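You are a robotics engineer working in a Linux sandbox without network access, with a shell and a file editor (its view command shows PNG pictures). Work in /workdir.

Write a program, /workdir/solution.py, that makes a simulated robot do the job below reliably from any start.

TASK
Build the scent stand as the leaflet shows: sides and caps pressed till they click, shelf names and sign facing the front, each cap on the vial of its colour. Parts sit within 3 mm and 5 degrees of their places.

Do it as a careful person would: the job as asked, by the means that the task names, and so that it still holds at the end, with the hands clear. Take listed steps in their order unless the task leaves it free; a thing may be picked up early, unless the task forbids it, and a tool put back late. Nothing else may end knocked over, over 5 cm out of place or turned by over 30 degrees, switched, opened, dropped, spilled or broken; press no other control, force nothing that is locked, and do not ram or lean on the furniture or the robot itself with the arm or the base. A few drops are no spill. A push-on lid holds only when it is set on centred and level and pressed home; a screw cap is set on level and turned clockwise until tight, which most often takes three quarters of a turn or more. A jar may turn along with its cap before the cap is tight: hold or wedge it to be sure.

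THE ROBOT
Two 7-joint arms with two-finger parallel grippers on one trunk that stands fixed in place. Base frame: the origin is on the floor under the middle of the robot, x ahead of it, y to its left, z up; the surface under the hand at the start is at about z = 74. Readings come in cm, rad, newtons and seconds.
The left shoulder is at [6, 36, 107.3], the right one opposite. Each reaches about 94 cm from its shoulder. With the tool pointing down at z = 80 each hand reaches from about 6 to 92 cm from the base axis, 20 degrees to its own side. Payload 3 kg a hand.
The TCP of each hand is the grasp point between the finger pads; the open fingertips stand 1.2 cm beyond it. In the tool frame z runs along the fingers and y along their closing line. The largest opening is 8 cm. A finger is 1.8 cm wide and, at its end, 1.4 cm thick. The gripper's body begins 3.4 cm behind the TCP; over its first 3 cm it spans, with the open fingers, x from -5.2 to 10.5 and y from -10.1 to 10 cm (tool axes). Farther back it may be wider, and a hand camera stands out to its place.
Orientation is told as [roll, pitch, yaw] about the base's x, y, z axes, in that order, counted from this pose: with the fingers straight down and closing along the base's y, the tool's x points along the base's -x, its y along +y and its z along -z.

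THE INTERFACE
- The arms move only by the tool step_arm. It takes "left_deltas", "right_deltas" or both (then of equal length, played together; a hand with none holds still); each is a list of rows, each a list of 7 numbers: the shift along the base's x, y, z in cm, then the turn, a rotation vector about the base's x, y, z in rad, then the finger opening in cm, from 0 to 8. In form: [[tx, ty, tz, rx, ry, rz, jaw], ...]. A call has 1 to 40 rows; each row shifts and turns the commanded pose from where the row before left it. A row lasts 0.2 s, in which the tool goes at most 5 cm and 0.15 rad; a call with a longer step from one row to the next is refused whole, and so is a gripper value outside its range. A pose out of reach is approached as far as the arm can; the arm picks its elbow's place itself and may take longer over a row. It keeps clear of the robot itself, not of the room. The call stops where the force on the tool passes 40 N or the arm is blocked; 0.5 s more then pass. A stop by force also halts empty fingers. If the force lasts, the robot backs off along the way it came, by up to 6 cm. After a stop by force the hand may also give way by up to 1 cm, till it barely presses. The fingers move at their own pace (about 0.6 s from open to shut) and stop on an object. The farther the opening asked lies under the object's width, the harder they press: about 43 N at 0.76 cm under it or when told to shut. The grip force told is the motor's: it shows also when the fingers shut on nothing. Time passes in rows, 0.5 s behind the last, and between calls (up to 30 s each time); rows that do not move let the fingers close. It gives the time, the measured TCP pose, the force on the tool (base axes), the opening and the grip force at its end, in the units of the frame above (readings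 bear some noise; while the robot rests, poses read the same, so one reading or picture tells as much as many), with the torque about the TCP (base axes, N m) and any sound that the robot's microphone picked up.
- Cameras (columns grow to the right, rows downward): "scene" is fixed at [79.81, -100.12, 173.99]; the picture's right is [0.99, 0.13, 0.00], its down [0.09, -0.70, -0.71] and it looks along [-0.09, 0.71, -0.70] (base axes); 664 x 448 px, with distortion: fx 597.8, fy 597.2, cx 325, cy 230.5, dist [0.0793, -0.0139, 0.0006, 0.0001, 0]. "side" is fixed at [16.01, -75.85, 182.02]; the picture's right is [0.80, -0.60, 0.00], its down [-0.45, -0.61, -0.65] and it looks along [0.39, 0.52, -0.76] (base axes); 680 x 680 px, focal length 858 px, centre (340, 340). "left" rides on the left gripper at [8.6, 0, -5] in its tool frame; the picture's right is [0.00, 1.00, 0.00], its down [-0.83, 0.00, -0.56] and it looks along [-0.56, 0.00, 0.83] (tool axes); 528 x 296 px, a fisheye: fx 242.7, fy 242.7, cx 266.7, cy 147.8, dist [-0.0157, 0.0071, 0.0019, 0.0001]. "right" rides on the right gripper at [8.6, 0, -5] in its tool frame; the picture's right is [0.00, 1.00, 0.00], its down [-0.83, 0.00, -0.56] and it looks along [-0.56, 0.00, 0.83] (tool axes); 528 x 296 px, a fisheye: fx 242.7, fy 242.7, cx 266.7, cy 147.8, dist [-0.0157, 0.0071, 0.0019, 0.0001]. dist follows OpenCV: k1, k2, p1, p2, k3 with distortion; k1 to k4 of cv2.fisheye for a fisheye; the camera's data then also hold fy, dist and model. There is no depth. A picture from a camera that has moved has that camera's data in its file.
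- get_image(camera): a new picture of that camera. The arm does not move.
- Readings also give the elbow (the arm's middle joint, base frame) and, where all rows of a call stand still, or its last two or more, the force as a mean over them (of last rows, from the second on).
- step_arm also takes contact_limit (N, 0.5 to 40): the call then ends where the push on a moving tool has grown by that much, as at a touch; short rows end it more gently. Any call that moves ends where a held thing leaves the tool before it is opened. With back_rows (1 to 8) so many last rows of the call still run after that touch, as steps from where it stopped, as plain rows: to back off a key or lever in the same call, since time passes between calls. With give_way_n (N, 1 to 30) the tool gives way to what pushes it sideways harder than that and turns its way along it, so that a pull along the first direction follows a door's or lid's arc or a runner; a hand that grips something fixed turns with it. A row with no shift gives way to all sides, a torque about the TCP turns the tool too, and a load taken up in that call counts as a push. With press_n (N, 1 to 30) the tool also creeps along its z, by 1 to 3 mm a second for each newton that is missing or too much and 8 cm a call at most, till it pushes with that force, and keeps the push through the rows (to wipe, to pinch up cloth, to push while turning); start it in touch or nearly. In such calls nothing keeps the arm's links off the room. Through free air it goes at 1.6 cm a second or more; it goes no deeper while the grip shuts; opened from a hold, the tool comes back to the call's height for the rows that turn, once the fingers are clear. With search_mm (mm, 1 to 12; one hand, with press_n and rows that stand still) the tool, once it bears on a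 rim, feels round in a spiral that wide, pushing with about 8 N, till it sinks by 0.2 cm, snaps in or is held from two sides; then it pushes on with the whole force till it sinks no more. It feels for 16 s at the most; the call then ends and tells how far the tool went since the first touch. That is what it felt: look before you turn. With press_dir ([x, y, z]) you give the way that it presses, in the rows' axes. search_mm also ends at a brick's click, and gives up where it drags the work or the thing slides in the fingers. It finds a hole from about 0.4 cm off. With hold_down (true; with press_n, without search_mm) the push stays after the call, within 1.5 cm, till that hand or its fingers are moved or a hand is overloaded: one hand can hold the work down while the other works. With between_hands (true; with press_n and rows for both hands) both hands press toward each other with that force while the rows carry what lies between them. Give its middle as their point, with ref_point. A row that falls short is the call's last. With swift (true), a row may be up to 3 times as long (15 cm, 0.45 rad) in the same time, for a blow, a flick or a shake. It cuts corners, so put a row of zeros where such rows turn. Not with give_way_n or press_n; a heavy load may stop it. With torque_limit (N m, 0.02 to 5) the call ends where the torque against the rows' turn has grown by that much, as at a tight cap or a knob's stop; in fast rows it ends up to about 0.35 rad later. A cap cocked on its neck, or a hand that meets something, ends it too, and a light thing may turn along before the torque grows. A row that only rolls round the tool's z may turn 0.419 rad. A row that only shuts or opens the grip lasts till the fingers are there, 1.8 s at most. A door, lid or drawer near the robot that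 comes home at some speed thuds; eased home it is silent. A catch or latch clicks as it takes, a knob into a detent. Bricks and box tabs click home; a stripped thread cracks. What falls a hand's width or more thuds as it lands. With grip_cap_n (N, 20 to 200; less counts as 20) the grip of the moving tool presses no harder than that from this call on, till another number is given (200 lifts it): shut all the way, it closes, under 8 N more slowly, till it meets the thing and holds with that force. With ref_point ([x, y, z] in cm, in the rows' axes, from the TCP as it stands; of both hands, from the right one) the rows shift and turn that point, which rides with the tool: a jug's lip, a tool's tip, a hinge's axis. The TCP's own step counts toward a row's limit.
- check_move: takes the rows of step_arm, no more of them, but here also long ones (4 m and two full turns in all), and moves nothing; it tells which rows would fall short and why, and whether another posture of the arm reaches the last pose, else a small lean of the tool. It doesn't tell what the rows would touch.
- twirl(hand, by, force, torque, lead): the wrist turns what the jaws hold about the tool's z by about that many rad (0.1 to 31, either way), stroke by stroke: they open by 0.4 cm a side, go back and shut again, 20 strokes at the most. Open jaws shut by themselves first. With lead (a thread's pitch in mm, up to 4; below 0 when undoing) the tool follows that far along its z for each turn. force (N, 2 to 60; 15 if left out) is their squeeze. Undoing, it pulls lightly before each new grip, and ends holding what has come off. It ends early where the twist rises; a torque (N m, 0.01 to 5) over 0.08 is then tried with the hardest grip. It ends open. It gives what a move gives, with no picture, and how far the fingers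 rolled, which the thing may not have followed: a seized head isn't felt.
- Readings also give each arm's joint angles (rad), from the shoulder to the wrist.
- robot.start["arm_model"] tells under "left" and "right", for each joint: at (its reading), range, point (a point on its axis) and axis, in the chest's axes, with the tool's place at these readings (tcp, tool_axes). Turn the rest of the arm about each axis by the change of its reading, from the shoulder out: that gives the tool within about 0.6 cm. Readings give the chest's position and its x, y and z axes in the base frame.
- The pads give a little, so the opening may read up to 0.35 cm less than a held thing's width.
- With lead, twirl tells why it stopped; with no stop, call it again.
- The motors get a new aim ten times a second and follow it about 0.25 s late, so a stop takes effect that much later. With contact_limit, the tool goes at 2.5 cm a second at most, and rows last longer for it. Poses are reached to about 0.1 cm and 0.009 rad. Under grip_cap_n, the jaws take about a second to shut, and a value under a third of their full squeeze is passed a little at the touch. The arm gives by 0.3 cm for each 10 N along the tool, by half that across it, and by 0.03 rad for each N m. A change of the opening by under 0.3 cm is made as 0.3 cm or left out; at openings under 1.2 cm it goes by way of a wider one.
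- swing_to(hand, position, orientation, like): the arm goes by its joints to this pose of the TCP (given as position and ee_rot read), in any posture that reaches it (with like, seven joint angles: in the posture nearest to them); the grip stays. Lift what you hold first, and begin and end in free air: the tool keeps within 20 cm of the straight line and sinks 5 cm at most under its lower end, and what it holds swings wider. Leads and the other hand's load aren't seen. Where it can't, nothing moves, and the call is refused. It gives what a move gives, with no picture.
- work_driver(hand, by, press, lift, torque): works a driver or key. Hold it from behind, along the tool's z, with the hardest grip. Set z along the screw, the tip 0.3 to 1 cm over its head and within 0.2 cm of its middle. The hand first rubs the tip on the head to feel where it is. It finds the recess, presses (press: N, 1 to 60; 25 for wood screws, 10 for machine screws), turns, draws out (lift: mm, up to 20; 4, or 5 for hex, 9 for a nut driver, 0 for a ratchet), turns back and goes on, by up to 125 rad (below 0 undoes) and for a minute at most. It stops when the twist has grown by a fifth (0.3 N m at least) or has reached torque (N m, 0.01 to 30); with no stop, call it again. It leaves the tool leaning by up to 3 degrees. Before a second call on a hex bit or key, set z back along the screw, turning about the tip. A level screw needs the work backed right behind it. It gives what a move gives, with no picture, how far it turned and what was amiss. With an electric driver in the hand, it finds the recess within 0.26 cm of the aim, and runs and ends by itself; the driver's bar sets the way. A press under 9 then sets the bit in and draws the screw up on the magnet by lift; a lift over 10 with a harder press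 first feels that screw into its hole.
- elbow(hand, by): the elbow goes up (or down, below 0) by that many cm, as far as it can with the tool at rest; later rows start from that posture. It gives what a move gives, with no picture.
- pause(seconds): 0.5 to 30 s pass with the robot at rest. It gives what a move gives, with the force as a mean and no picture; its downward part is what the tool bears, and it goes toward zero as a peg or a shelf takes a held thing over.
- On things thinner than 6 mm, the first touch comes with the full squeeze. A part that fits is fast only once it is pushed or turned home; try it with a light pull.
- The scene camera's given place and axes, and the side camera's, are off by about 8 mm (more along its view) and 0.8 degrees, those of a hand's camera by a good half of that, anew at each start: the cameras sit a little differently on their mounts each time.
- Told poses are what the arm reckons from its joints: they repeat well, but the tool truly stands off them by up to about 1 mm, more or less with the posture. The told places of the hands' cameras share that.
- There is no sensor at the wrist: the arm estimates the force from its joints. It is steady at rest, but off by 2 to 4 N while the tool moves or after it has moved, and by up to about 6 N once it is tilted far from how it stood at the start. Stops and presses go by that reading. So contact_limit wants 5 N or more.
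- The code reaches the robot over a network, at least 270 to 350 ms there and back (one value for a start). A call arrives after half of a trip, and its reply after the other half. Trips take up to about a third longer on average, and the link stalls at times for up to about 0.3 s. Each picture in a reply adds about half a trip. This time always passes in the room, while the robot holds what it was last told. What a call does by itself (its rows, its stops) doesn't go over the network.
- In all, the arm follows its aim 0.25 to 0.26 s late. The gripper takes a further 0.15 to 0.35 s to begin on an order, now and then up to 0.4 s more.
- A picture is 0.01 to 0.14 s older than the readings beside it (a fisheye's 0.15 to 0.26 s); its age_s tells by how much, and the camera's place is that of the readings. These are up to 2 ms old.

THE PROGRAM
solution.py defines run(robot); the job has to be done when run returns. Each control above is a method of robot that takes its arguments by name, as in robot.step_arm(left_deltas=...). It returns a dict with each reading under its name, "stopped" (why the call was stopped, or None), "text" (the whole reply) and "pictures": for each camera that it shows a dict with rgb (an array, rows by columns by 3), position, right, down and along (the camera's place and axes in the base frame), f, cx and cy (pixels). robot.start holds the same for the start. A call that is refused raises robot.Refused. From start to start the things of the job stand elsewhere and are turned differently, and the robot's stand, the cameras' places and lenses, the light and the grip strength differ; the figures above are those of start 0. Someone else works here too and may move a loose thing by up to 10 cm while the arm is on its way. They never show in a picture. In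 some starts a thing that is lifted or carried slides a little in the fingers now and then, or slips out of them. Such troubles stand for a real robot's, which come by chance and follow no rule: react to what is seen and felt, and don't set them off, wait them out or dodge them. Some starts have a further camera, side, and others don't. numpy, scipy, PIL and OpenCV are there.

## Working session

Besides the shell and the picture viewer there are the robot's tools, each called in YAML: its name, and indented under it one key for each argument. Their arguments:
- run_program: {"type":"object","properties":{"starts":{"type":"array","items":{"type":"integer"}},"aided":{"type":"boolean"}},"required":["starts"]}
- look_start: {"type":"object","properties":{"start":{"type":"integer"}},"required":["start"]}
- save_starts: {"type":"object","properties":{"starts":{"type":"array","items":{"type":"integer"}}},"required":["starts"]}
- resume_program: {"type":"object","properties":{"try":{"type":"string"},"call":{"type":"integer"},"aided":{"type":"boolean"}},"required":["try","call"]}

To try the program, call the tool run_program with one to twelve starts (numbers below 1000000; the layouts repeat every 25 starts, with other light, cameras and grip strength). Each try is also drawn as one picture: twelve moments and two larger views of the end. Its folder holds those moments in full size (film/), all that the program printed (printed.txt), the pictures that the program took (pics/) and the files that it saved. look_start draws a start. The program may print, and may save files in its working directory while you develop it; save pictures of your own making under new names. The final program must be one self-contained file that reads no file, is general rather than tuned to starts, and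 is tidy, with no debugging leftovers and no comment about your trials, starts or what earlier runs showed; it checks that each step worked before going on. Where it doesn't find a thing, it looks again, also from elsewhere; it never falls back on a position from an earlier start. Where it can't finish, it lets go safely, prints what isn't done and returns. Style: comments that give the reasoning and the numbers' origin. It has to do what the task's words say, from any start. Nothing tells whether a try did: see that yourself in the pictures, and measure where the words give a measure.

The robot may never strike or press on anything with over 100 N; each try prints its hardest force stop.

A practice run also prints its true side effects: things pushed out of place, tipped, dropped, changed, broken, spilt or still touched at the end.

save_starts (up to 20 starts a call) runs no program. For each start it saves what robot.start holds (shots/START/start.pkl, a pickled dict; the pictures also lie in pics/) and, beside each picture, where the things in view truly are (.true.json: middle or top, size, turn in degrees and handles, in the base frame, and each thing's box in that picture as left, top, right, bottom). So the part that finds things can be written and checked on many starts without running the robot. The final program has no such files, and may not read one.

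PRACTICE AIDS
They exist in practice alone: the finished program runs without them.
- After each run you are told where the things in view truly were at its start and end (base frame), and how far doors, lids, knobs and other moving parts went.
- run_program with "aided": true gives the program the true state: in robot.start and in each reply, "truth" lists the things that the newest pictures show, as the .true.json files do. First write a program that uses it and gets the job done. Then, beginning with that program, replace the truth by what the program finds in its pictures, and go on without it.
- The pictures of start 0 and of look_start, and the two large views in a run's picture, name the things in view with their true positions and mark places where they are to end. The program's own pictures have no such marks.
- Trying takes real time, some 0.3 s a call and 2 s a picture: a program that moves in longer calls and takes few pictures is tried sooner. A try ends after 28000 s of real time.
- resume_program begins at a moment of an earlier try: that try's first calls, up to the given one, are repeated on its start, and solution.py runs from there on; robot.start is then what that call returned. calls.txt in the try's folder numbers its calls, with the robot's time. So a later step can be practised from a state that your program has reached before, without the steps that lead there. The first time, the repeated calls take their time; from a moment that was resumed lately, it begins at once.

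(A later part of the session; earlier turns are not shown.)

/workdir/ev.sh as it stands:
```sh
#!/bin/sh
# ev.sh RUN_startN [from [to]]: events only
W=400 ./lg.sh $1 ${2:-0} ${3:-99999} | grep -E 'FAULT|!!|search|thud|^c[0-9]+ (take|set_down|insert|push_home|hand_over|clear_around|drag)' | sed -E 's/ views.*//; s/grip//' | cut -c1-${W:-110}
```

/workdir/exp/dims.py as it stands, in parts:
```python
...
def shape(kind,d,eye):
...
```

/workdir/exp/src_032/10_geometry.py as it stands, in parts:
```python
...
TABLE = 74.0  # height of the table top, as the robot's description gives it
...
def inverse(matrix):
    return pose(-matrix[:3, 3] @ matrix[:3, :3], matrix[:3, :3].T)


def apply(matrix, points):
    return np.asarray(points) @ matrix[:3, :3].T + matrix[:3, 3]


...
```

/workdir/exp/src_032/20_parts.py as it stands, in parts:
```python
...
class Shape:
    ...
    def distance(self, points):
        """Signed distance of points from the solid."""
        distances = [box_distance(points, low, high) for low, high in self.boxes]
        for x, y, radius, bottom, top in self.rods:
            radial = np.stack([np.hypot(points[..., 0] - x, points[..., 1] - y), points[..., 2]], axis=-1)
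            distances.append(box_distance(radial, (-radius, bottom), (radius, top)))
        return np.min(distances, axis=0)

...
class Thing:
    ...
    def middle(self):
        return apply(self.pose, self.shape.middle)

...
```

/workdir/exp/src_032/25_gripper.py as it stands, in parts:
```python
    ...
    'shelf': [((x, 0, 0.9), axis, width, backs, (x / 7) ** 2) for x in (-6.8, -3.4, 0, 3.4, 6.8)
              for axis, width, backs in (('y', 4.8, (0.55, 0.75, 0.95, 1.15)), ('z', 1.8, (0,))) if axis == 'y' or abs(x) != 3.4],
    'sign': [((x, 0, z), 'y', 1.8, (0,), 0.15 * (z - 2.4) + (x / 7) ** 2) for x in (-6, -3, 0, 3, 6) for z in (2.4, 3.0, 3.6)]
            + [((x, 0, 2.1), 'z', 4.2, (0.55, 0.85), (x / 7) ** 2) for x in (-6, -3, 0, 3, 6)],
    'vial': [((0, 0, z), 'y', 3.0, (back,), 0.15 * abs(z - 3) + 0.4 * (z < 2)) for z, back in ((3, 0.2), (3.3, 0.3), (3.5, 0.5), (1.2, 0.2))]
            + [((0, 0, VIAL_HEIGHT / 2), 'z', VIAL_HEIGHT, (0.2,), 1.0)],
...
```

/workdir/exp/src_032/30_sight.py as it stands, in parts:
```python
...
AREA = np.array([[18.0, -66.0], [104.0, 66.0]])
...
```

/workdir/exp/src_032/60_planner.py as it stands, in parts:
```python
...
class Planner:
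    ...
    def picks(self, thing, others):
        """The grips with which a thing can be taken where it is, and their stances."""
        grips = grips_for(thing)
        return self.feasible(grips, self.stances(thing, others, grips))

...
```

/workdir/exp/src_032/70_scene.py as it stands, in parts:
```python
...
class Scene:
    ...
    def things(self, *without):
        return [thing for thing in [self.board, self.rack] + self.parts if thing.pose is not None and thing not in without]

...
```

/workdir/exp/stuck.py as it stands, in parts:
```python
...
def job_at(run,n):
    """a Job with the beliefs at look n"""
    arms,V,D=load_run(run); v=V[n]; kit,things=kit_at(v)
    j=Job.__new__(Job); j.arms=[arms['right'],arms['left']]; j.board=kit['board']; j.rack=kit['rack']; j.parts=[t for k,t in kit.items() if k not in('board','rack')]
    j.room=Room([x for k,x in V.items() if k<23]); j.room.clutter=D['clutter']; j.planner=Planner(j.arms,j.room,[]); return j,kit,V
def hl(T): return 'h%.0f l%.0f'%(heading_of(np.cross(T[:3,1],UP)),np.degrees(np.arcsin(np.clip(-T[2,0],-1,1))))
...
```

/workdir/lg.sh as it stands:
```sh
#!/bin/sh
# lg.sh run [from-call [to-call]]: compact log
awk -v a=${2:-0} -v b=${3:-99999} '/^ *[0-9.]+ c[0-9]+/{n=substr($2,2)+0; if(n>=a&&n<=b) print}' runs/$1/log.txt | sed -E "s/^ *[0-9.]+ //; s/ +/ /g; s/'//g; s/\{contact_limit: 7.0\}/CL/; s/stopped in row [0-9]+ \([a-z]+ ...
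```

```bash
cd /workdir && cat src/30_sight.py src/35_finder.py
```

```text
# ---------------------------------------------------------------------------
# Sight: pictures of the hand cameras, and fitting the parts' edges to them
# ---------------------------------------------------------------------------

# Tones of the parts, measured against the table's so that light and colour cast drop out: ranges of
# hue (degrees in the plane of log red/green and log blue/green), saturation (the distance in that
# plane) and log brightness.
TONES = {'red': ((-14, 10), (0.5, 2.0), (-2.0, 0.4)),
         'orange': ((-55, -21), (0.5, 1.6), (-1.9, 0.4)),
         'yellow': ((-98, -70), (0.45, 2.0), (-1.7, 0.7)),
         'green': ((-168, -112), (0.22, 1.5), (-2.1, 0.4)),
         'blue': ((102, 152), (0.28, 1.3), (-2.0, 0.4)),
         'purple': ((45, 85), (0.28, 1.3), (-1.9, 0.5)),
         'pink': ((0, 43), (0.16, 0.6), (-1.0, 0.8)),
         'brown': ((-46, -15), (0.17, 0.62), (-1.7, 0.0)),
         'beech': ((-72, -47), (0.17, 0.85), (-1.4, 0.6)),
         'glass': ((-45, 12), (0.25, 1.1), (-4.0, -1.2)),
         'cream': ((-200, 200), (-1, 0.22), (0.12, 2.0)),
         'black': ((-200, 200), (-1, 0.2), (-4.0, -0.42))}  # facing up it mirrors the ceiling, and is only dark grey
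TONE_BLUR = (8, 0.1, 0.12)  # the ranges fade out over this much

# All that the arms reach of the table.
AREA = np.array([[18.0, -66.0], [104.0, 66.0]])


def hue_of(tone):
    """A tone's direction in (log red/green, log blue/green, log brightness)."""
    return about('z', np.mean(TONES[tone][0]))[:, 0]


def plane(area, z, step):
    """A grid of points over an area, at one height."""
    x, y = np.meshgrid(*(np.arange(low, high + 1e-6, step) for low, high in area.T), indexing='ij')
    return np.stack([x, y, z + 0 * x], axis=-1)


def unhidden(eye, points, things):
    """Which points are seen from `eye` past all the things."""
    seen = np.ones(len(points), bool)
    sights = unit(points - eye)
    for thing in things:
        toward, into = thing.middle - eye, inverse(thing.pose)
        near = seen & (toward @ toward - np.maximum(sights @ toward, 0) ** 2 < thing.shape.radius ** 2)
        if near.any():
            seen[near] = ~thing.shape.hides(apply(into, eye), apply(into, points[near]))
    return seen


def edge_strength(slopes):
    """From 0 to 1: grain gives slopes of up to 3 levels a pixel, a clear edge has 15 or more."""
    return np.clip((slopes - 3) / 12, 0, 1)


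class View:
    """One picture of a hand camera."""

    FIELD = 250  # px from the centre; beyond it the fisheye's picture darkens

    def __init__(self, arm, picture, tool, opening):
        self.arm, self.tool = arm, tool
        self.wobble = np.eye(4)  # error of this one reading of the arm's pose
        self.focal = np.array([picture['f'], picture['fy']])
        self.centre = np.array([picture['cx'], picture['cy']])
        self.distortion = [*picture['dist'][::-1], 1]
        self.rgb = cv2.GaussianBlur(picture['rgb'].astype(np.float32), (0, 0), 0.5)
        self.size = np.array(self.rgb.shape[1::-1])
        self.usable = np.zeros(self.rgb.shape[:2], np.uint8)
        cv2.circle(self.usable, tuple(int(c) for c in self.size // 2), self.FIELD, 1, -1)
        self.usable[:4] = self.usable[-4:] = 0
        for low, high in finger_boxes(opening):
            self.paint(self.usable, apply(tool, lattice(np.subtract(low, 0.1), np.add(high, 0.1), 1)), 0)
        self.likenesses = {}

    @property
    def camera(self):
        return self.tool @ self.arm.told_mount @ self.arm.mount @ self.wobble

    def project(self, points):
        local = apply(inverse(self.camera), points)
        radial = np.hypot(local[..., 0], local[..., 1]) + 1e-9
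        angle = np.minimum(np.arctan2(radial, local[..., 2]), 1.4)  # beyond this all is out of the picture
        scale = angle * np.polyval(self.distortion, angle ** 2) / radial
        return local[..., :2] * scale[..., None] * self.focal + self.centre

    def paint(self, image, points, value):
        """Fill the outline that a convex set of points has in the picture."""
        cv2.fillConvexPoly(image, cv2.convexHull(np.round(self.project(points)).astype(np.int32)), value)

    def covered(self, things):
        mask = np.zeros_like(self.usable)
        for thing in things:
            for corners in thing.shape.hulls:
                self.paint(mask, apply(thing.pose, corners), 1)
        return mask

    def at(self, image, pixels):
        """Values of an image at the nearest pixels; its border stands for all outside."""
        columns, rows = np.moveaxis(np.clip(np.round(pixels), 0, self.size - 1).astype(int), -1, 0)
        return image[rows, columns]

    @cached_property
    def logs(self):
        """Log red/green, log blue/green and log brightness; 10 levels are added to calm the dark."""
        red, green, blue = np.moveaxis(np.log(self.rgb + 10), 2, 0)
        return np.dstack([red - green, blue - green, np.log(self.rgb.mean(axis=2) + 10)])

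    @cached_property
    def tones(self):
        """Hue, saturation and brightness of each pixel, against the table's.

        The table is the commonest of the nearly grey colours.  Its brightness is taken locally, for the shadows.
        """
        inside = np.zeros_like(self.usable)
        self.paint(inside, plane(AREA * (1, 0.75) + [[12, 0], [-12, 0]], TABLE, 4).reshape(-1, 3), 1)
        inside &= self.usable
        chroma, bright = self.logs[..., :2], self.logs[..., 2]
        counts, reds, blues = np.histogram2d(*chroma[(inside > 0) & (bright > 4)].T, (24, 32), [[-0.12, 0.12], [-0.3, 0.02]])
        red, blue = np.unravel_index(ndimage.gaussian_filter(counts, 1.5).argmax(), counts.shape)
        chroma = chroma - np.float32([reds[red:red + 2].mean(), blues[blue:blue + 2].mean()])
        saturation = np.linalg.norm(chroma, axis=2)
        table = np.float32(inside * (saturation < 0.05) * (bright > 3.8)) + 1e-6
        usual = np.average(bright, weights=table)
        local = (cv2.blur(table * bright, (91, 91)) + 0.02 * usual) / (cv2.blur(table, (91, 91)) + 0.02)
        return np.degrees(np.arctan2(chroma[..., 1], chroma[..., 0])), saturation, bright - local

    @cached_property
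    def plain(self):
        """Pixels that are grey and even, like the bare table."""
        _, saturation, bright = self.tones
        spread = cv2.morphologyEx(cv2.GaussianBlur(bright, (0, 0), 0.8), cv2.MORPH_GRADIENT, np.ones((5, 5), np.uint8))
        return (cv2.blur(saturation, (3, 3)) < 0.08) & (spread < 0.2) & (bright > -0.9)

    @cached_property
    def edges(self):
        """How clearly each pixel lies on an edge, from 0 to 1."""
        slopes = np.dstack([cv2.Sobel(self.rgb, cv2.CV_32F, *order) / 8 for order in ((1, 0), (0, 1))])
        return cv2.GaussianBlur(edge_strength(np.linalg.norm(slopes, axis=2)), (0, 0), 0.7)

    def likeness(self, tone):
        """How well each pixel has one of the TONES, from 0 to 1."""
        if tone not in self.likenesses:
            self.likenesses[tone] = np.prod([np.clip(0.5 + np.minimum(value - low, high - value) / blur, 0, 1)
                                             for value, (low, high), blur in zip(self.tones, TONES[tone], TONE_BLUR)], axis=0)
        return self.likenesses[tone]

    def shows(self, points, things):
        """Which points are in the picture, with neither the fingers nor one of the things before them."""
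        shown = self.at(self.usable, self.project(points)) > 0
        shown[shown] = unhidden(self.camera[:3, 3], points[shown], things)
        return shown

    def edge_samples(self, things):
        """Points on the things' visible edges that have no parallel edge so near that the two would blur.

        Gives the points, the edges' normals in the picture, and the index of each point's thing.
        """
        parts = []
        for index, thing in enumerate(things):
            points, tangents, numbers = thing.shape.outline(apply(inverse(thing.pose), self.camera[:3, 3]))
            parts.append((apply(thing.pose, points), tangents @ thing.pose[:3, :3].T, numbers + 1000 * index))
        points, tangents, numbers = (np.concatenate(part) for part in zip(*parts))
        shown = self.shows(points, things)
        points, tangents, numbers = points[shown], tangents[shown], numbers[shown]
        pixels = self.project(points)
        normals = unit(self.project(points + 0.01 * tangents) - pixels)[:, ::-1] * (-1, 1)
        first, second = cKDTree(pixels).query_pairs(6, output_type='ndarray').T
        close = ((numbers[first] != numbers[second])
                 & (np.abs((normals[first] * normals[second]).sum(axis=1)) > 0.8)
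                 & (np.abs(((pixels[first] - pixels[second]) * normals[first]).sum(axis=1)) < 2.5))
        alone = np.ones(len(points), bool)
        alone[first[close]] = alone[second[close]] = False
        return points[alone], normals[alone], numbers[alone] // 1000

    def edge_offsets(self, points, normals, reach):
        """How far along its normal the picture's edge lies from each point (px), and a weight from 0 to 1."""
        steps = np.arange(-reach - 1.5, reach + 1.51, 0.5)
        line = self.project(points)[:, None] + normals[:, None] * steps[:, None]
        profile = 0
        for aside in (-1, 0, 1):
            where = (line + aside * normals[:, None, ::-1] * (-1, 1)).astype(np.float32)
            profile = profile + cv2.remap(self.rgb, where[..., 0], where[..., 1], cv2.INTER_CUBIC) / 3
        slope, steps = np.linalg.norm(profile[:, 4:] - profile[:, :-4], axis=2) / 2, steps[3:-3]
        before, here, after = slope[:, :-2], slope[:, 1:-1], slope[:, 2:]
        peaks = here * (here >= before) * (here > after)
        best = np.arange(len(points)), np.argmax(peaks * np.exp(-(steps / reach) ** 2), axis=1)
        between = 0.25 * (before - after) / np.minimum(before - 2 * here + after, -1e-6)
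        return (steps + np.clip(between, -0.5, 0.5))[best], edge_strength(peaks[best])

    def pull(self, points, normals):
        """How each point's picture moves along its normal as the point moves along x, y and z (px/cm)."""
        moved = self.project(points[:, None] + 0.01 * np.eye(3)) - self.project(points)[:, None]
        return (moved * normals[:, None]).sum(axis=2) / 0.01


def twist(values):
    return pose(values[:3], turn(values[3:]))


def leverage(pull, points, frame):
    """Change of the edge offsets with the shift and turn of a frame that carries the points."""
    return np.c_[pull @ frame[:3, :3], np.cross(points - frame[:3, 3], pull) @ frame[:3, :3]]


class Body:
    """Things that move as one in a fit, and how far they may: shifts (cm) and turns (rad) in a frame."""

    def __init__(self, things, slack, frame=None):
        self.things, self.slack = things, np.array(slack, float)
        self.frame = pose(things[0].middle) if frame is None else frame
        self.moved = np.zeros(6)
        self.support = self.samples = 0  # share of the edge samples that met an edge, and their number
        self.weakest = 0                 # that share among the edges that pin it down in its least sure direction

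    def move(self, values):
        motion = self.frame @ twist(values) @ inverse(self.frame)
        for thing in self.things:
            thing.pose = motion @ thing.pose
        self.frame, self.moved = motion @ self.frame, self.moved + values

    def rate(self, met, change):
        """A plank that has moved along its length still meets most edges, so each direction is rated too."""
        self.samples, self.support = len(met), met.sum() / max(len(met), 1)
        across = unit(change[:, :3]) @ np.array([turn(UP * angle)[0] for angle in np.radians(range(0, 180, 10))]).T
        self.weakest = ((met @ across ** 2 + 1) / ((across ** 2).sum(axis=0) + 1)).min()


MOUNT_SLACK = np.repeat([0.5, 0.01], 3)     # as the robot's description gives it
WOBBLE_SLACK = np.repeat([0.04, 0.0015], 3)


def as_values(matrix):
    return np.r_[matrix[:3, 3], turn_between(np.eye(4), matrix)]


def fit(views, bodies, things, reaches, calibrate=False):
    """Move the bodies till their edges lie on the pictures' edges.

    `things` are all that may be in view.  Each round looks for edges within one of `reaches` (px).
    With `calibrate`, the cameras' mounts are fitted too.
    """
    arms = list({view.arm: None for view in views}) if calibrate else []
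    wobbling = views if len(views) > 1 else []
    slack = np.concatenate([body.slack for body in bodies] + [MOUNT_SLACK] * len(arms) + [WOBBLE_SLACK] * len(wobbling))
    block = {item: slice(6 * k, 6 * k + 6) for k, item in enumerate(bodies + arms + wobbling)}
    owner = np.array([next((k for k, body in enumerate(bodies) if thing in body.things), -1) for thing in things])
    for reach in reaches:
        rows = []
        for view in views:
            points, normals, index = view.edge_samples(things)
            points, normals, owners = (values[owner[index] >= 0] for values in (points, normals, owner[index]))
            if not len(points):
                continue
            pull = view.pull(points, normals)
            change = np.zeros((len(points), len(slack)))
            for k in np.unique(owners):
                change[owners == k, block[bodies[k]]] = leverage(pull[owners == k], points[owners == k], bodies[k].frame)
            for item in {view, view.arm} & block.keys():
                change[:, block[item]] = -leverage(pull, points, view.camera)
            rows.append((change, *view.edge_offsets(points, normals, reach), owners))
        if not rows:
            return
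        change, offsets, strengths, owners = (np.concatenate(part) for part in zip(*rows))
        gone = np.concatenate([body.moved for body in bodies] + [as_values(arm.mount) for arm in arms]
                              + [as_values(view.wobble) for view in wobbling])
        step = np.zeros(len(slack))
        for _ in range(5):  # least squares, reweighted so that stray edges count for little
            errors = offsets - change @ step
            weighted = change.T * (strengths / (1 + (errors / (0.3 * reach)) ** 2) ** 2)
            step = np.linalg.solve(weighted @ change + np.diag(slack ** -2), weighted @ offsets - gone / slack ** 2)
        for k, body in enumerate(bodies):
            body.move(step[block[body]])
            body.rate(((np.abs(errors) < 1) & (strengths > 0.1))[owners == k], change[owners == k, block[body]])
        for arm in arms:
            arm.mount = arm.mount @ twist(step[block[arm]])
        for view in wobbling:
            view.wobble = view.wobble @ twist(step[block[view]])


# ---------------------------------------------------------------------------
# Finding the parts
# ---------------------------------------------------------------------------

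class Room:
    """What the pictures show besides the kit: where the table is, and what else stands on it."""

    HEIGHTS = np.arange(1.5, 21, 1.5)  # above the table; higher up the gripper is clear of all

    def __init__(self, views):
< truncated lines 289-308 >
...lie."""
        cells = np.clip(np.round(points[..., :2] - AREA[0]).astype(int), 0, np.array(self.inland.shape) - 1)
        return self.inland[cells[..., 0], cells[..., 1]]

    def table_in(self, view):
        """The pixels that look toward the table; beyond its edge are the dark floor and the robot."""
        mask = np.zeros_like(view.usable)
        view.paint(mask, self.grid[self.inland > 1], 1)
        return mask & view.usable

    def carve(self, views, things):
        """Space is empty where the bare table or a part of the kit is seen through it."""
        for view in views:
            kit = cv2.dilate(view.covered(things), np.ones((7, 7)))
            clear = cv2.morphologyEx(kit | view.plain, cv2.MORPH_CLOSE, np.ones((3, 3)))
            self.counts += self.votes(view, cv2.erode(clear, np.ones((5, 5))), self.cells)
        clear, seen = self.counts
        filled = (seen > 0) & (clear < np.minimum(2, 0.5 * seen))
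        filled = np.minimum.accumulate(filled, axis=1)  # nothing floats
        self.clutter[self.inland > 5] = TABLE + (filled * self.HEIGHTS).max(axis=1)


ON_TABLE = (1.0, 1.0, 0.005, 0.0005, 0.0005, 0.1)  # slack of a thing that rests flat
ANY_WAY = (1.0, 1.0, 1.0, 0.2, 0.2, 0.2)


def shaken(shape, poses, shift, swing, random, freedom=np.ones(6)):
    """Poses of a shape, each moved at random about its middle, in the ways that `freedom` allows."""
    steps = random.normal(size=(len(poses), 6)) * np.repeat([shift, swing], 3) * freedom
    middles, poses = carried(poses, [shape.middle])[:, 0], poses.copy()
    poses[:, :3, :3] = Rotation.from_rotvec(steps[:, 3:]).as_matrix() @ poses[:, :3, :3]
    poses[:, :3, 3] = middles + steps[:, :3] - poses[:, :3, :3] @ shape.middle
    return poses


class Traces:
    """For each cell of a space, how much the views show a shape's colour there, and an edge of that colour.

    A point inside a solid has its colour from wherever it is seen, and a point on an edge lies on an edge in
    most pictures.  The colour finds a thing from afar; the edges tell it from a like thing that it lies on.
    """

    STEP = 0.5
    LEVEL = np.array([1, 1, 0, 0, 0, 1])
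    ROUNDS, CHILDREN, GUESSES = 16, 6, 10

    def __init__(self, shape, views, room, others, area, heights):
        self.shape, self.random = shape, np.random.default_rng(0)
        levels = np.arange(min(heights), max(heights), self.STEP) + self.STEP / 2
        self.grid = np.stack([plane(area, z, self.STEP) for z in levels], axis=2)
        total, seen = 0, 0.5
        for view in views:
            tint = np.max([view.likeness(tone) * (1 if tone == shape.tone else 0.5) for tone in set(shape.tones)], axis=0)
            edges = view.edges * (0.3 + 0.7 * cv2.dilate(tint, np.ones((5, 5))))  # deep shade has no colour
            pixels = view.project(self.grid)
            shown = view.at(room.table_in(view), pixels)
            total, seen = total + shown * np.array([view.at(tint, pixels), view.at(edges, pixels)]), seen + shown
        self.tint, self.edges = total / seen * (room.from_edge(self.grid) > 2)
        for other in others:  # their edges are accounted for, and nothing can be inside them
            near = np.linalg.norm(self.grid - other.middle, axis=-1) < other.shape.radius + 1
            distances = other.shape.distance(apply(inverse(other.pose), self.grid[near]))
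            self.edges[near] *= distances > 0.4
            self.tint[near] = np.where(distances < -0.3, -0.5, self.tint[near])
        probes = self.random.uniform(shape.low - 2, shape.high + 2, (20000, 3))
        distances, count = shape.distance(probes), int(40 + 6 * shape.radius)
        self.inside, self.around = probes[distances < 0][:count], probes[(distances > 0.5) & (distances < 1.8)][:count]
        self.rim = self.random.permutation(shape.edge_points)[:count]

    def match(self, poses):
        def mean(values, points):
            cells = (carried(poses, points) - self.grid[0, 0, 0]) / self.STEP
            return ndimage.map_coordinates(values, cells.T, order=1, mode='grid-constant').mean(axis=0)

        return mean(self.tint, self.inside) - 0.8 * mean(self.tint, self.around) + 1.5 * mean(self.edges, self.rim)

    def trials(self, rest, freedom, count):
        """Random poses that each have an edge on a cell with one.  Most fallen things have a face nearly level."""
        poses = np.tile(pose() if rest is None else rest, (count, 1, 1))
        if rest is None:
            poses[:, :3, :3] = self.random.choice(FACES, count)
            poses = shaken(self.shape, poses, 0, 0.25, self.random)
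        poses = shaken(self.shape, poses, 0, 10, self.random, self.LEVEL)
        weights = self.edges.ravel().astype(float) ** 4 + 1e-12
        cells = self.random.choice(self.grid.reshape(-1, 3), count, p=weights / weights.sum())
        anchors = np.einsum('nij,nj->ni', poses[:, :3, :3], self.random.choice(self.rim, count))
        poses[:, :3, 3] += (cells - anchors - poses[:, :3, 3]) * freedom[:3]
        return poses

    def fittest(self, poses, matches, count):
        """The best poses.  No neighbourhood gets more than a fifth, lest the white leaflet take all places."""
        poses = poses[np.argsort(-matches)]
        squares = carried(poses, [self.shape.middle])[:, 0, :2] // (2 + self.shape.radius / 2) @ (1, 1000)
        chosen = np.concatenate([np.flatnonzero(squares == square)[:count // 5] for square in np.unique(squares)])
        return poses[np.sort(chosen)[:count]]

    def guesses(self, rest):
        """The best few distinct poses: moved level from `rest`, or if that is None, lying in any way.

        Ever fewer trials climb by ever smaller random steps.  Six unknowns need more of them than three.
        """
        freedom, climbers, rivals = (np.ones(6), 3000, 5) if rest is None else (self.LEVEL, 400, 2)
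        poses = self.trials(rest, freedom, 30000)
        matches = self.match(poses)
        for size, count in np.geomspace((1, climbers), (0.1, 150), self.ROUNDS):
            poses, shift = self.fittest(poses, matches, int(count)), size * min(1.2, 0.3 * self.shape.radius)
            brood = np.array([poses] + [shaken(self.shape, poses, shift, 0.25 * size, self.random, freedom)
                                        for _ in range(self.CHILDREN)])
            matches = self.match(brood.reshape(-1, 4, 4)).reshape(len(brood), -1)
            poses, matches = brood[matches.argmax(axis=0), np.arange(len(poses))], matches.max(axis=0)
        kept = []
        for guess in poses[np.argsort(-matches)][:np.sum(matches > max(0.05, 0.3 * matches.max()))]:
            gaps = [self.shape.distance(apply(inverse(other) @ guess, self.inside)) for other in kept]
            if (len(kept) < self.GUESSES and sum(gap.min() < 0 for gap in gaps) < rivals
                    and all(gap.max() > 0.06 * self.shape.radius + 0.3 for gap in gaps)):
                kept.append(guess)
        return kept


def colour_match(thing, views, things):
    """The share of a thing's visible skin that has its colour."""
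    shape = thing.shape
    coloured = shape.tones == shape.tone
    points, normals = apply(thing.pose, shape.skin[coloured]), shape.normals[coloured] @ thing.pose[:3, :3].T
    total, weights = 0, 1e-6
    for view in views:
        toward = view.camera[:3, 3] - points
        facing = (unit(toward) * normals).sum(axis=1)
        shown = facing > 0.3
        shown[shown] = view.shows(points[shown], things)
        # Each point counts by its size in the picture; tops count most, as they have the best light.
        weight = facing / (toward ** 2).sum(axis=1) * (1 + 3 * np.maximum(normals[:, 2], 0))
        total += weight[shown] @ view.at(view.likeness(shape.tone), view.project(points[shown]))
        weights += weight[shown].sum()
    return total / weights


def shown_share(thing, views, things):
    """The largest share of a thing's skin that one of the views shows; a free view shows about half."""
    skin = apply(thing.pose, thing.shape.skin + 0.05 * thing.shape.normals)
    return max(view.shows(skin, things).mean() for view in views)


def neighbours(thing, others):
    return [other for other in others
            if np.linalg.norm(other.middle - thing.middle) < other.shape.radius + thing.shape.radius + 1]


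def core_of(thing):
    """Points a little under a thing's skin: they are inside it even if its fit is off."""
    return apply(thing.pose, thing.shape.skin - 0.35 * thing.shape.normals)


# The shapes have no holes, so these reach some way into each other.
MATES = ({'side', 'rack'}, {'side', 'board'}, {'side', 'shelf'}, {'side', 'sign'}, {'shelf', 'vial'}, {'vial', 'cap'})


def overlap(thing, others):
    """Whether a thing lies inside the table or one of the others."""
    for other in neighbours(thing, others):
        inside = other.shape.distance(apply(inverse(other.pose), core_of(thing))) < -0.2
        if inside.mean() > (0.45 if {thing.kind, other.kind} in MATES else 0.08):
            return True
    return apply(thing.pose, thing.shape.skin)[:, 2].min() < TABLE - 0.4


def beneath(thing, other):
    """Whether some of a thing lies inside another or under it, so that it could not be lifted alone."""
    columns = core_of(thing)[:, None] + np.arange(0, 20, 0.8)[:, None] * UP  # steps finer than the thinnest part
    return other.shape.distance(apply(inverse(other.pose), columns)).min() < -0.1


def steady(thing, others):
    """Whether a thing's middle lies over the points where it touches the table or the others."""
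    skin = apply(thing.pose, thing.shape.skin)
    borne = skin[:, 2] < TABLE + 0.45
    for other in neighbours(thing, others):
        borne |= other.shape.distance(apply(inverse(other.pose), skin)) < 0.5
    footprint = np.float32(skin[borne, :2])
    return borne.any() and cv2.pointPolygonTest(cv2.convexHull(footprint), tuple(skin.mean(axis=0)[:2]), True) > -0.3


def flips(thing, axes='xyz'):
    """A thing's pose, and that pose turned over about each of its own axes: the outline hardly changes."""
    middle = pose(thing.shape.skin.mean(axis=0))
    axes = [] if thing.kind == 'side' else set(axes) & set('x' if thing.round else 'xyz')
    return [thing.pose] + [thing.pose @ middle @ pose(axes=about(axis, 180)) @ inverse(middle) for axis in sorted(axes)]


def quality(thing, views, others, slack, reaches=(8, 5, 3)):
    """Fit a thing to the views, and tell how well its edges and colour bear its pose out, from 0 to 1."""
    body, things = Body([thing], slack), others + [thing]
    fit(views, [body], things, reaches)
    if overlap(thing, others):
        return 0
    return body.support * body.samples / (body.samples + 8) * np.sqrt(colour_match(thing, views, things))


def search(thing, views, room, others, area, rest):
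    """Where a thing may be, if it stands as in `rest` but for a level move: pairs of a quality and a pose."""
    traces = Traces(thing.shape, views, room, others, area, apply(rest, thing.shape.skin)[:, 2])
    return [(quality(trial, views, others, ON_TABLE), trial.pose) for trial in map(thing.at, traces.guesses(rest))]


def search_fallen(thing, views, room, others, area, hints):
    """The same for a thing that may lie in any way.  The poses in `hints` are tried too."""
    def rated(guesses):
        # Six unknowns fit anything a little better than three.  What looks unsteady may lean on something unknown.
        return [(quality(trial, views, others, ANY_WAY) * (0.9 if steady(trial, others) else 0.45), trial.pose)
                for trial in map(thing.at, guesses)]

    turns = [np.eye(3), about('x', -90)] + [about('y', 90), about('y', -90)] * (thing.kind == 'side')
    finds = [find for axes in turns for find in search(thing, views, room, others, area, resting(thing.shape, axes))]
    traces = Traces(thing.shape, views, room, others, area, (TABLE, TABLE + 20))
    finds += rated(traces.guesses(None) + hints)
    for _ in range(2):  # the best find may be the wrong way up, or have caught the next edge over
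        found, where = best_of(finds)
        if found:
            finds += rated(flips(thing.at(where))[1:] + list(shaken(thing.shape, np.array([where] * 8), 0.6, 0.05, traces.random)))
    return finds


def mark_evidence(thing, views, things):
    """Above 0 if a thing's mark is where its pose puts it, below 0 if that face is blank; a good view counts 1."""
    normal, ink, blank, colour = thing.shape.mark
    evidence = 0
    for view in views:
        toward = view.camera[:3, 3] - apply(thing.pose, ink.mean(axis=0))
        sharpness = unit(toward) @ thing.pose[:3, :3] @ normal * view.focal[0] / np.linalg.norm(toward)  # px/cm
        patches = [apply(thing.pose, points) for points in (ink, blank)]
        shown = [view.shows(points, things) for points in patches]
        if sharpness > 2 and min(part.mean() for part in shown) > 0.6:
            image = cv2.blur(view.logs @ np.float32(colour), (2, 2))
            inked, plain = (np.median(view.at(image, view.project(points[part]))) for points, part in zip(patches, shown))
            # A blank face gives up to 0.1, a mark from 0.27 on.
            evidence += np.clip((inked - plain - 0.18) / 0.12, -1, 1) * min(sharpness / 4.5, 1.3) ** 2
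    return evidence


def edge_evidence(thing, views, others):
    """Grows with each edge of a thing that is met, and falls with each that is missed: a shelf's pockets in one
    view count 1 either way."""
    body = Body([thing], np.repeat([0.05, 0.005], 3))
    fit(views, [body], others + [thing], (3, 3))
    return body.samples * (body.support - 0.45) / 25


HELD_SLACK = (0.04, 0.03, 0.5, 0.01, 0.03, 0.015)  # flat pads let a thing slide down, and swing about the closing line


def held_pose(thing, view, others):
    """Where a thing truly is in the fingers that see it, and the share of its edges that bear this out.

    It may have slid between the pads, so the fit starts from many such slides.  The pose that it had
    is preferred a little, and kept unless the fit moves the thing by more than its own error.
    """
    trials = []
    level = unit(np.cross(view.tool[:3, 1], UP - 0.01 * view.tool[:3, 2]))
    frame = pose(view.tool[:3, 3], np.c_[level, view.tool[:3, 1], np.cross(level, view.tool[:3, 1])])
    swings = (0,) if thing.kind == 'cap' else (0, -0.1, 0.1, -0.2, 0.2)  # a cap is held by its middle
    for drop, swing in itertools.product((0, 0.4, 0.8, 1.2, 1.8), swings):
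        trial = thing.at(frame @ twist([0, 0, -drop, 0, swing, 0]) @ inverse(frame) @ thing.pose)
        body = Body([trial], HELD_SLACK, frame)
        fit([view], [body], others + [trial], (9, 5, 3))
        gone = np.linalg.norm(apply(trial.pose, thing.shape.skin) - apply(thing.pose, thing.shape.skin), axis=1).mean()
        merit = (body.support + body.weakest) / 2 * body.samples / (body.samples + 5) - 0.25 * np.sqrt(gone)
        trials.append((merit, (trial.pose if gone > 0.3 else thing.pose, body.support)))
    return best_of(trials)[1]
```

View /workdir/runs/032_start115/film.png

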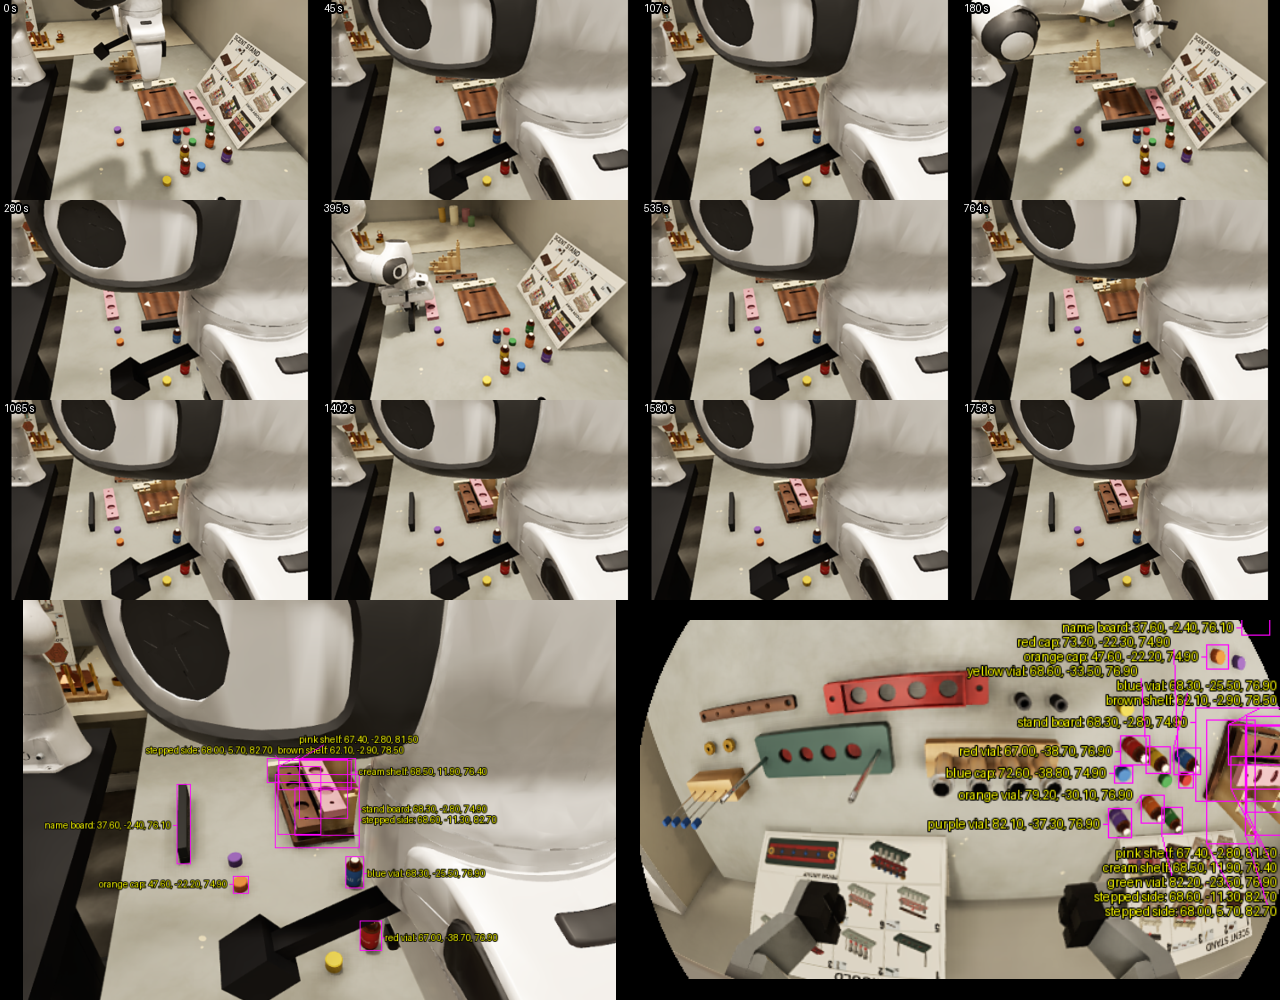

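```bash
cd /workdir && sed -i 's/j.planner=Planner(j.arms,j.room,\[\])/j.shunned=[]; j.planner=Planner(j.arms,j.room,j.shunned)/' exp/stuck.py && python -m exp.stuck 032_start115 391 "cream shelf" 2>&1 | tail -12; ./ev.sh 032_start93 30 60 | cut -c1-200; ./ev.sh 032_start97 30 60 | cut -c1-200
```

```text
  File "<frozen runpy>", line 203, in _run_module_as_main
  File "<frozen runpy>", line 88, in _run_code
  File "/workdir/exp/stuck.py", line 19, in <module>
    j.carry_out=lambda part,plan,f: print('  aside',show(plan),plan.goal[2,:3].round(1)); t0=time.time(); j.set_aside(t); j.drag=lambda part,plan: print('  drag',show(plan),(plan.goal-part.pose)[:2,3].round(1)); print('  clear_around:'); j.clear_around(t); print('  %.0fs'%(time.time()-t0))
                                                                                                                                                                                                                                              ~~~~~~~~~~~~~~^^^
  File "/workdir/src/80_job.py", line 300, in clear_around
    raise Trouble(f'no hand can get at the {part.name}')
exp.lib.Trouble: no hand can get at the cream shelf
cream shelf [68.7 11.9 76.4] [[-1.0, 0.0, 0.0], [-0.0, 0.0, -1.0], [-0.0, -1.0, -0.0]] 0
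  as it lies None
  best None set_down
  clear_around:
c36 take pink shelf right .99 h3 l16 > h180 l16 [0 -.2 2.4][38 -2 74]
c41 !! take the right arm stopped in row 6 (right hand): the force on the tool changed by as much as was asked
c53 search pink shelf .91 [76.8 -4.6 74.9] up[0 0 1.0]
c60 search pink shelf .88 [76.8 -4.5 74.9] up[0 0 1.0]
c36 take pink shelf right .60 h-6 l20 > h180 l20 [0 -.3 2.4][38 2 74]
c41 !! take the right arm stopped in row 6 (right hand): the force on the tool changed by as much as was asked
c53 search pink shelf .92 [74.5 -6.1 74.9] up[0 0 1.0]
```

```bash
cd /workdir && W=230 ./lg.sh 032_start93 34 66; echo; W=230 ./lg.sh 032_start97 34 66; ls runs/032_start93/*.jpg | head -5; head -30 runs/032_start93/printed.txt | cut -c1-200
```

```text
c36 marks {board: [19.5, -9.4], brown shelf: [3.4, -.5], pink shelf: [6.0, 0], cream shelf: [5.3, -.2], sign: [7.0, -.5]}
c36 [[.246 .423 -.070 .001 .003 0], [-.065 .431 -.010 .002 0 -.002]]
c36 {board: [61.3 -8.0]-91, rack: [62.4 27.5]-102, left side: [61.8 24.5]-102, right side: [63.1 30.4]-102, brown shelf: [67.7 14.9]-1, pink shelf: [75.8 -11.5]-87, cream shelf: [61.9 8.3]-0, sign: [54.0 -23.5]178, orange vial: [7
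c36 take pink shelf right .99 h3 l16 > h180 l16 grip[0 -.2 2.4][38 -2 74]
c39 fit 39 pink shelf [.05 -.03 -.06] [0 .0 0] s.74/.69 n285
c41 r CL [75.62 -11.57 77.23] F [.9 -.8 2.1] open 6.6 TOUCH
c41 !! take the right arm stopped in row 6 (right hand): the force on the tool changed by as much as was asked; the commanded pose now lies on the rows line, as far along as the tool got
c41 recover
c43 r relax [58.04 -67.95 111.97] F [.4 .1 -.2] open 6.6 
c44 l relax [57.99 67.99 112.01] F [-.1 -2.5 .1] open 8.0 
c44 review 
c53 fit 53 board [.01 0 .02] [.1 0 .1] s.93/.91 n860
c53 seek pink shelf 
c53 search pink shelf .91 [76.8 -4.6 74.9] up[0 0 1.0] views [46, 48, 50, 53]
c60 search pink shelf .88 [76.8 -4.5 74.9] up[0 0 1.0] views [50, 53, 56, 58, 60]
c60 fit 60 pink shelf [.01 -.01 -.06] [.1 -.1 0] s.93/.93 n1567
c60 fit 60 pink shelf [.01 -.01 -.04] [.1 -.1 0] s.92/.91 n1118
c60 fit 60 pink shelf [.01 -.01 -.04] [.1 -.1 0] s.92/.91 n1117
c60 fit 60 pink shelf [.01 -.01 -.06] [.1 -.1 0] s.93/.93 n1567
c63 checks green vial .64/.06, red vial .65/.05, blue vial .61/.06
c63 marks {pink shelf: [.4, .0, -.6, .0, 2.1, .0, -2.3, 0]}
c63 take pink shelf right .60 h2 l20 > h-0 l20 grip[-8.1 -.3 2.4][40 5 74]
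c66 r {hand: right, by: np.float64(32.655488053311956)} [76.17 3.66 86.71] F [1.3 -1.8 2.2] open 6.8 

c36 marks {board: [19.4, -11.8], brown shelf: [5.6, -.6], pink shelf: [7.8, 0], cream shelf: [6.9, -.4], sign: [-.6, 4.5]}
c36 [[-.059 .073 .090 .001 .003 .005], [.126 -.098 .719 .006 .002 .003]]
c36 {board: [60.5 -8.6]-92, rack: [71.9 29.0]-91, left side: [71.8 26.0]-92, right side: [72.0 32.0]-92, brown shelf: [55.8 17.4]1, pink shelf: [75.6 -8.9]-96, cream shelf: [64.9 9.0]0, sign: [67.2 -22.7]-180, orange vial: [74.3 -
c36 take pink shelf right .60 h-6 l20 > h180 l20 grip[0 -.3 2.4][38 2 74]
c39 fit 39 pink shelf [.05 0 -.01] [0 .0 .1] s.83/.80 n285
c41 r CL [75.34 -8.90 77.27] F [1.6 .4 .4] open 6.6 TOUCH
c41 !! take the right arm stopped in row 6 (right hand): the force on the tool changed by as much as was asked; the commanded pose now lies on the rows line, as far along as the tool got
c41 recover
c43 r relax [58.00 -68.01 111.94] F [-.1 .1 -.8] open 6.6 
c44 l relax [58.00 67.97 112.02] F [.3 2.0 -1.4] open 7.99 
c44 review 
c53 fit 53 board [0 -.08 .03] [0 0 .1] s.91/.89 n1087
c53 seek pink shelf 
c53 search pink shelf .92 [74.5 -6.1 74.9] up[0 0 1.0] views [46, 49, 51, 53]
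c61 search pink shelf .90 [74.5 -6.1 74.9] up[0 0 1.0] views [51, 53, 55, 58, 61]
c61 fit 61 pink shelf [-.01 -.01 0] [-.1 -.1 0] s.95/.94 n1444
c61 fit 61 pink shelf [-.01 0 .02] [-.1 -.1 0] s.94/.92 n997
c61 fit 61 pink shelf [-.01 0 .02] [-.1 -.1 0] s.94/.92 n997
c61 fit 61 pink shelf [-.01 -.01 0] [-.1 -.1 0] s.95/.94 n1444
c63 checks green vial .53/.02, blue vial .63/.04, sign .82/.19, cream shelf .79/.18
c63 marks {pink shelf: [.0, -1.0, .0, 1.2, .0, -2.7, .0, 2.9]}
c63 take sign right 1.00 h-180 l-5 > h90 l-5 grip[0 .0 3.6][38 0 74]
c65 r {hand: right, by: np.float64(32.66041334704752)} [67.16 -22.62 83.57] F [.3 .7 .1] open 3.1 
c66 fit 66 sign [-.11 -.02 .03] [0 0 0] s.90/.89 n98
runs/032_start93/fit039.jpg
runs/032_start93/fit053.jpg
runs/032_start93/fit060.jpg
runs/032_start93/fit067.jpg
runs/032_start93/fit079.jpg
```

```bash
cd /workdir && python - <<'E'
from exp.sub import *
sub('25_gripper.py',"""(('y', 4.8, (0.55, 0.75, 0.95, 1.15)), ('z', 1.8, (0,))) if axis""","""(('y', 4.8, (0.55, 0.75, 0.95, 1.15)), ('z', 1.8, (0, 1.7))) if axis""")
sub('25_gripper.py',"""            + [((x, 0, 2.1), 'z', 4.2, (0.55, 0.85), (x / 7) ** 2) for x in (-6, -3, 0, 3, 6)],""","""            + [((x, 0, 2.1), 'z', 4.2, (0.55, 0.85), (x / 7) ** 2) for x in (-6, -3, 0, 3, 6)]
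            + [((x, 0, 0.7), 'y', 1.8, (0,), 0.8 + (x / 7) ** 2) for x in (-6, 0, 6)],""")
E
time python -m exp.stuck 032_start115 391 "cream shelf" 2>&1 | tail -12; cat par.sh; cat exp/t_hard.py | head -60
```

```text
  File "<frozen runpy>", line 203, in _run_module_as_main
  File "<frozen runpy>", line 88, in _run_code
  File "/workdir/exp/stuck.py", line 19, in <module>
    j.carry_out=lambda part,plan,f: print('  aside',show(plan),plan.goal[2,:3].round(1)); t0=time.time(); j.set_aside(t); j.drag=lambda part,plan: print('  drag',show(plan),(plan.goal-part.pose)[:2,3].round(1)); print('  clear_around:'); j.clear_around(t); print('  %.0fs'%(time.time()-t0))
                                                                                                                                                                                                                                              ~~~~~~~~~~~~~~^^^
  File "/workdir/src/80_job.py", line 300, in clear_around
    raise Trouble(f'no hand can get at the {part.name}')
exp.lib.Trouble: no hand can get at the cream shelf
cream shelf [68.7 11.9 76.4] [[-1.0, 0.0, 0.0], [-0.0, 0.0, -1.0], [-0.0, -1.0, -0.0]] 0
  as it lies None
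  best None set_down
  clear_around:
#!/bin/sh
# par.sh module args: run two halves in parallel
export OMP_NUM_THREADS=1 OPENBLAS_NUM_THREADS=1; m=$1; shift
python -m exp.$m 0 "$@" > v/o0.txt 2>&1 & python -m exp.$m 1 "$@" > v/o1.txt 2>&1; wait; cat v/o0.txt v/o1.txt | sed 's/array//g'
from exp.cases import *
import exp.lib as L
exec(open('/workdir/exp/t_edge.py').read().split('def edgeness')[0]); exec('def area_for'+open('/workdir/exp/t_edge.py').read().split('def area_for')[1].split('if __name__')[0])
R=pickle.load(open('exp/ref.pkl','rb')); exec(sys.argv[2] if len(sys.argv)>2 else '',vars(L))
for key in [h for k,h in enumerate(HARD) if k not in(6,22,23)][int(sys.argv[1])::2]:
    t,views,room,others,last,kit=case(*key); t0=time.time()
    finds=search_fallen(t,views,room,others,area_for(t,last,views),[]); q,P=best_of(finds)
    print(key[0][1:],key[1][:5],key[2][0],'ref %.2f got %.2f'%(R[key][0]*.9,q),'gap %.1f'%t.at(P).gap_to(R[key][1]),'steady',steady(t.at(R[key][1]),others),'%.0fs'%(time.time()-t0),flush=True)
real	0m2.085s
user	0m2.148s
sys	0m0.144s
```

```bash
cd /workdir && cat > exp/t_why.py <<'E'
from exp.stuck import *
j,kit,V=job_at(sys.argv[1],int(sys.argv[2])); t=kit[sys.argv[3]]
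if t.pose is None: t.pose=[v for k,v in V.items() if k<int(sys.argv[2]) and t.name in v.L['poses']][-1].L['poses'][t.name]
others=j.things(t)
for o in others:
    g=t.shape.distance(apply(inverse(t.pose)@o.pose,o.shape.skin)).min()
    if g<14: print(o.name,o.middle.round(1),'gap %.1f'%g,'without:',len(j.planner.picks(t,j.things(t,o))[0]))
print('alone',len(j.planner.picks(t,[])[0]),'stand only',len(j.planner.picks(t,j.stand)[0]), [o.name for o in j.stand])
c=j.room.clutter; i,k=(t.middle[:2]-AREA[0]).astype(int); print((c[i-14:i+15:2,k-14:k+15:2]-TABLE).clip(0).astype(int))
E
python -m exp.t_why 032_start115 391 "cream shelf"; ls runs/032_start115/pics | tail -5
```

```text
board [68.4 -2.7 74.9] gap 2.5 without: 0
left side [68.1  5.8 82.7] gap 4.4 without: 27
brown shelf [62.3 -2.9 78.5] gap 2.9 without: 23
pink shelf [67.5 -2.7 81.5] gap 3.3 without: 0
alone 103 stand only 0 ['board', 'left side', 'right side', 'brown shelf', 'pink shelf']
[[0 0 0 0 0 0 0 0 0 0 0 0 0 0 0]
 [0 0 0 0 0 0 0 0 0 0 0 0 0 0 0]
 [0 0 0 0 0 0 0 0 0 0 0 0 0 0 0]
 [0 0 0 0 0 0 0 0 0 0 0 0 0 0 0]
 [0 0 0 0 0 0 0 0 0 0 0 0 0 0 0]
 [0 0 0 0 0 0 0 0 0 0 0 0 0 0 0]
 [0 0 0 0 0 0 0 0 0 0 0 0 0 0 0]
 [0 0 0 0 0 0 0 0 0 0 0 0 0 0 0]
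 [0 0 0 0 0 0 0 0 0 0 0 0 0 0 0]
 [0 0 0 0 0 0 0 0 0 0 0 0 0 0 0]
 [0 0 0 0 0 0 0 0 0 0 0 0 0 0 0]
 [0 0 0 0 0 0 0 0 0 0 0 0 0 0 0]
 [0 0 0 0 0 0 0 0 0 0 0 0 0 0 0]
 [0 0 0 0 0 0 0 0 0 0 0 0 0 0 0]
 [0 0 0 0 0 0 0 0 0 0 0 0 0 0 0]]
551_right.png
553_right.json
553_right.png
556_left.json
556_left.png
```

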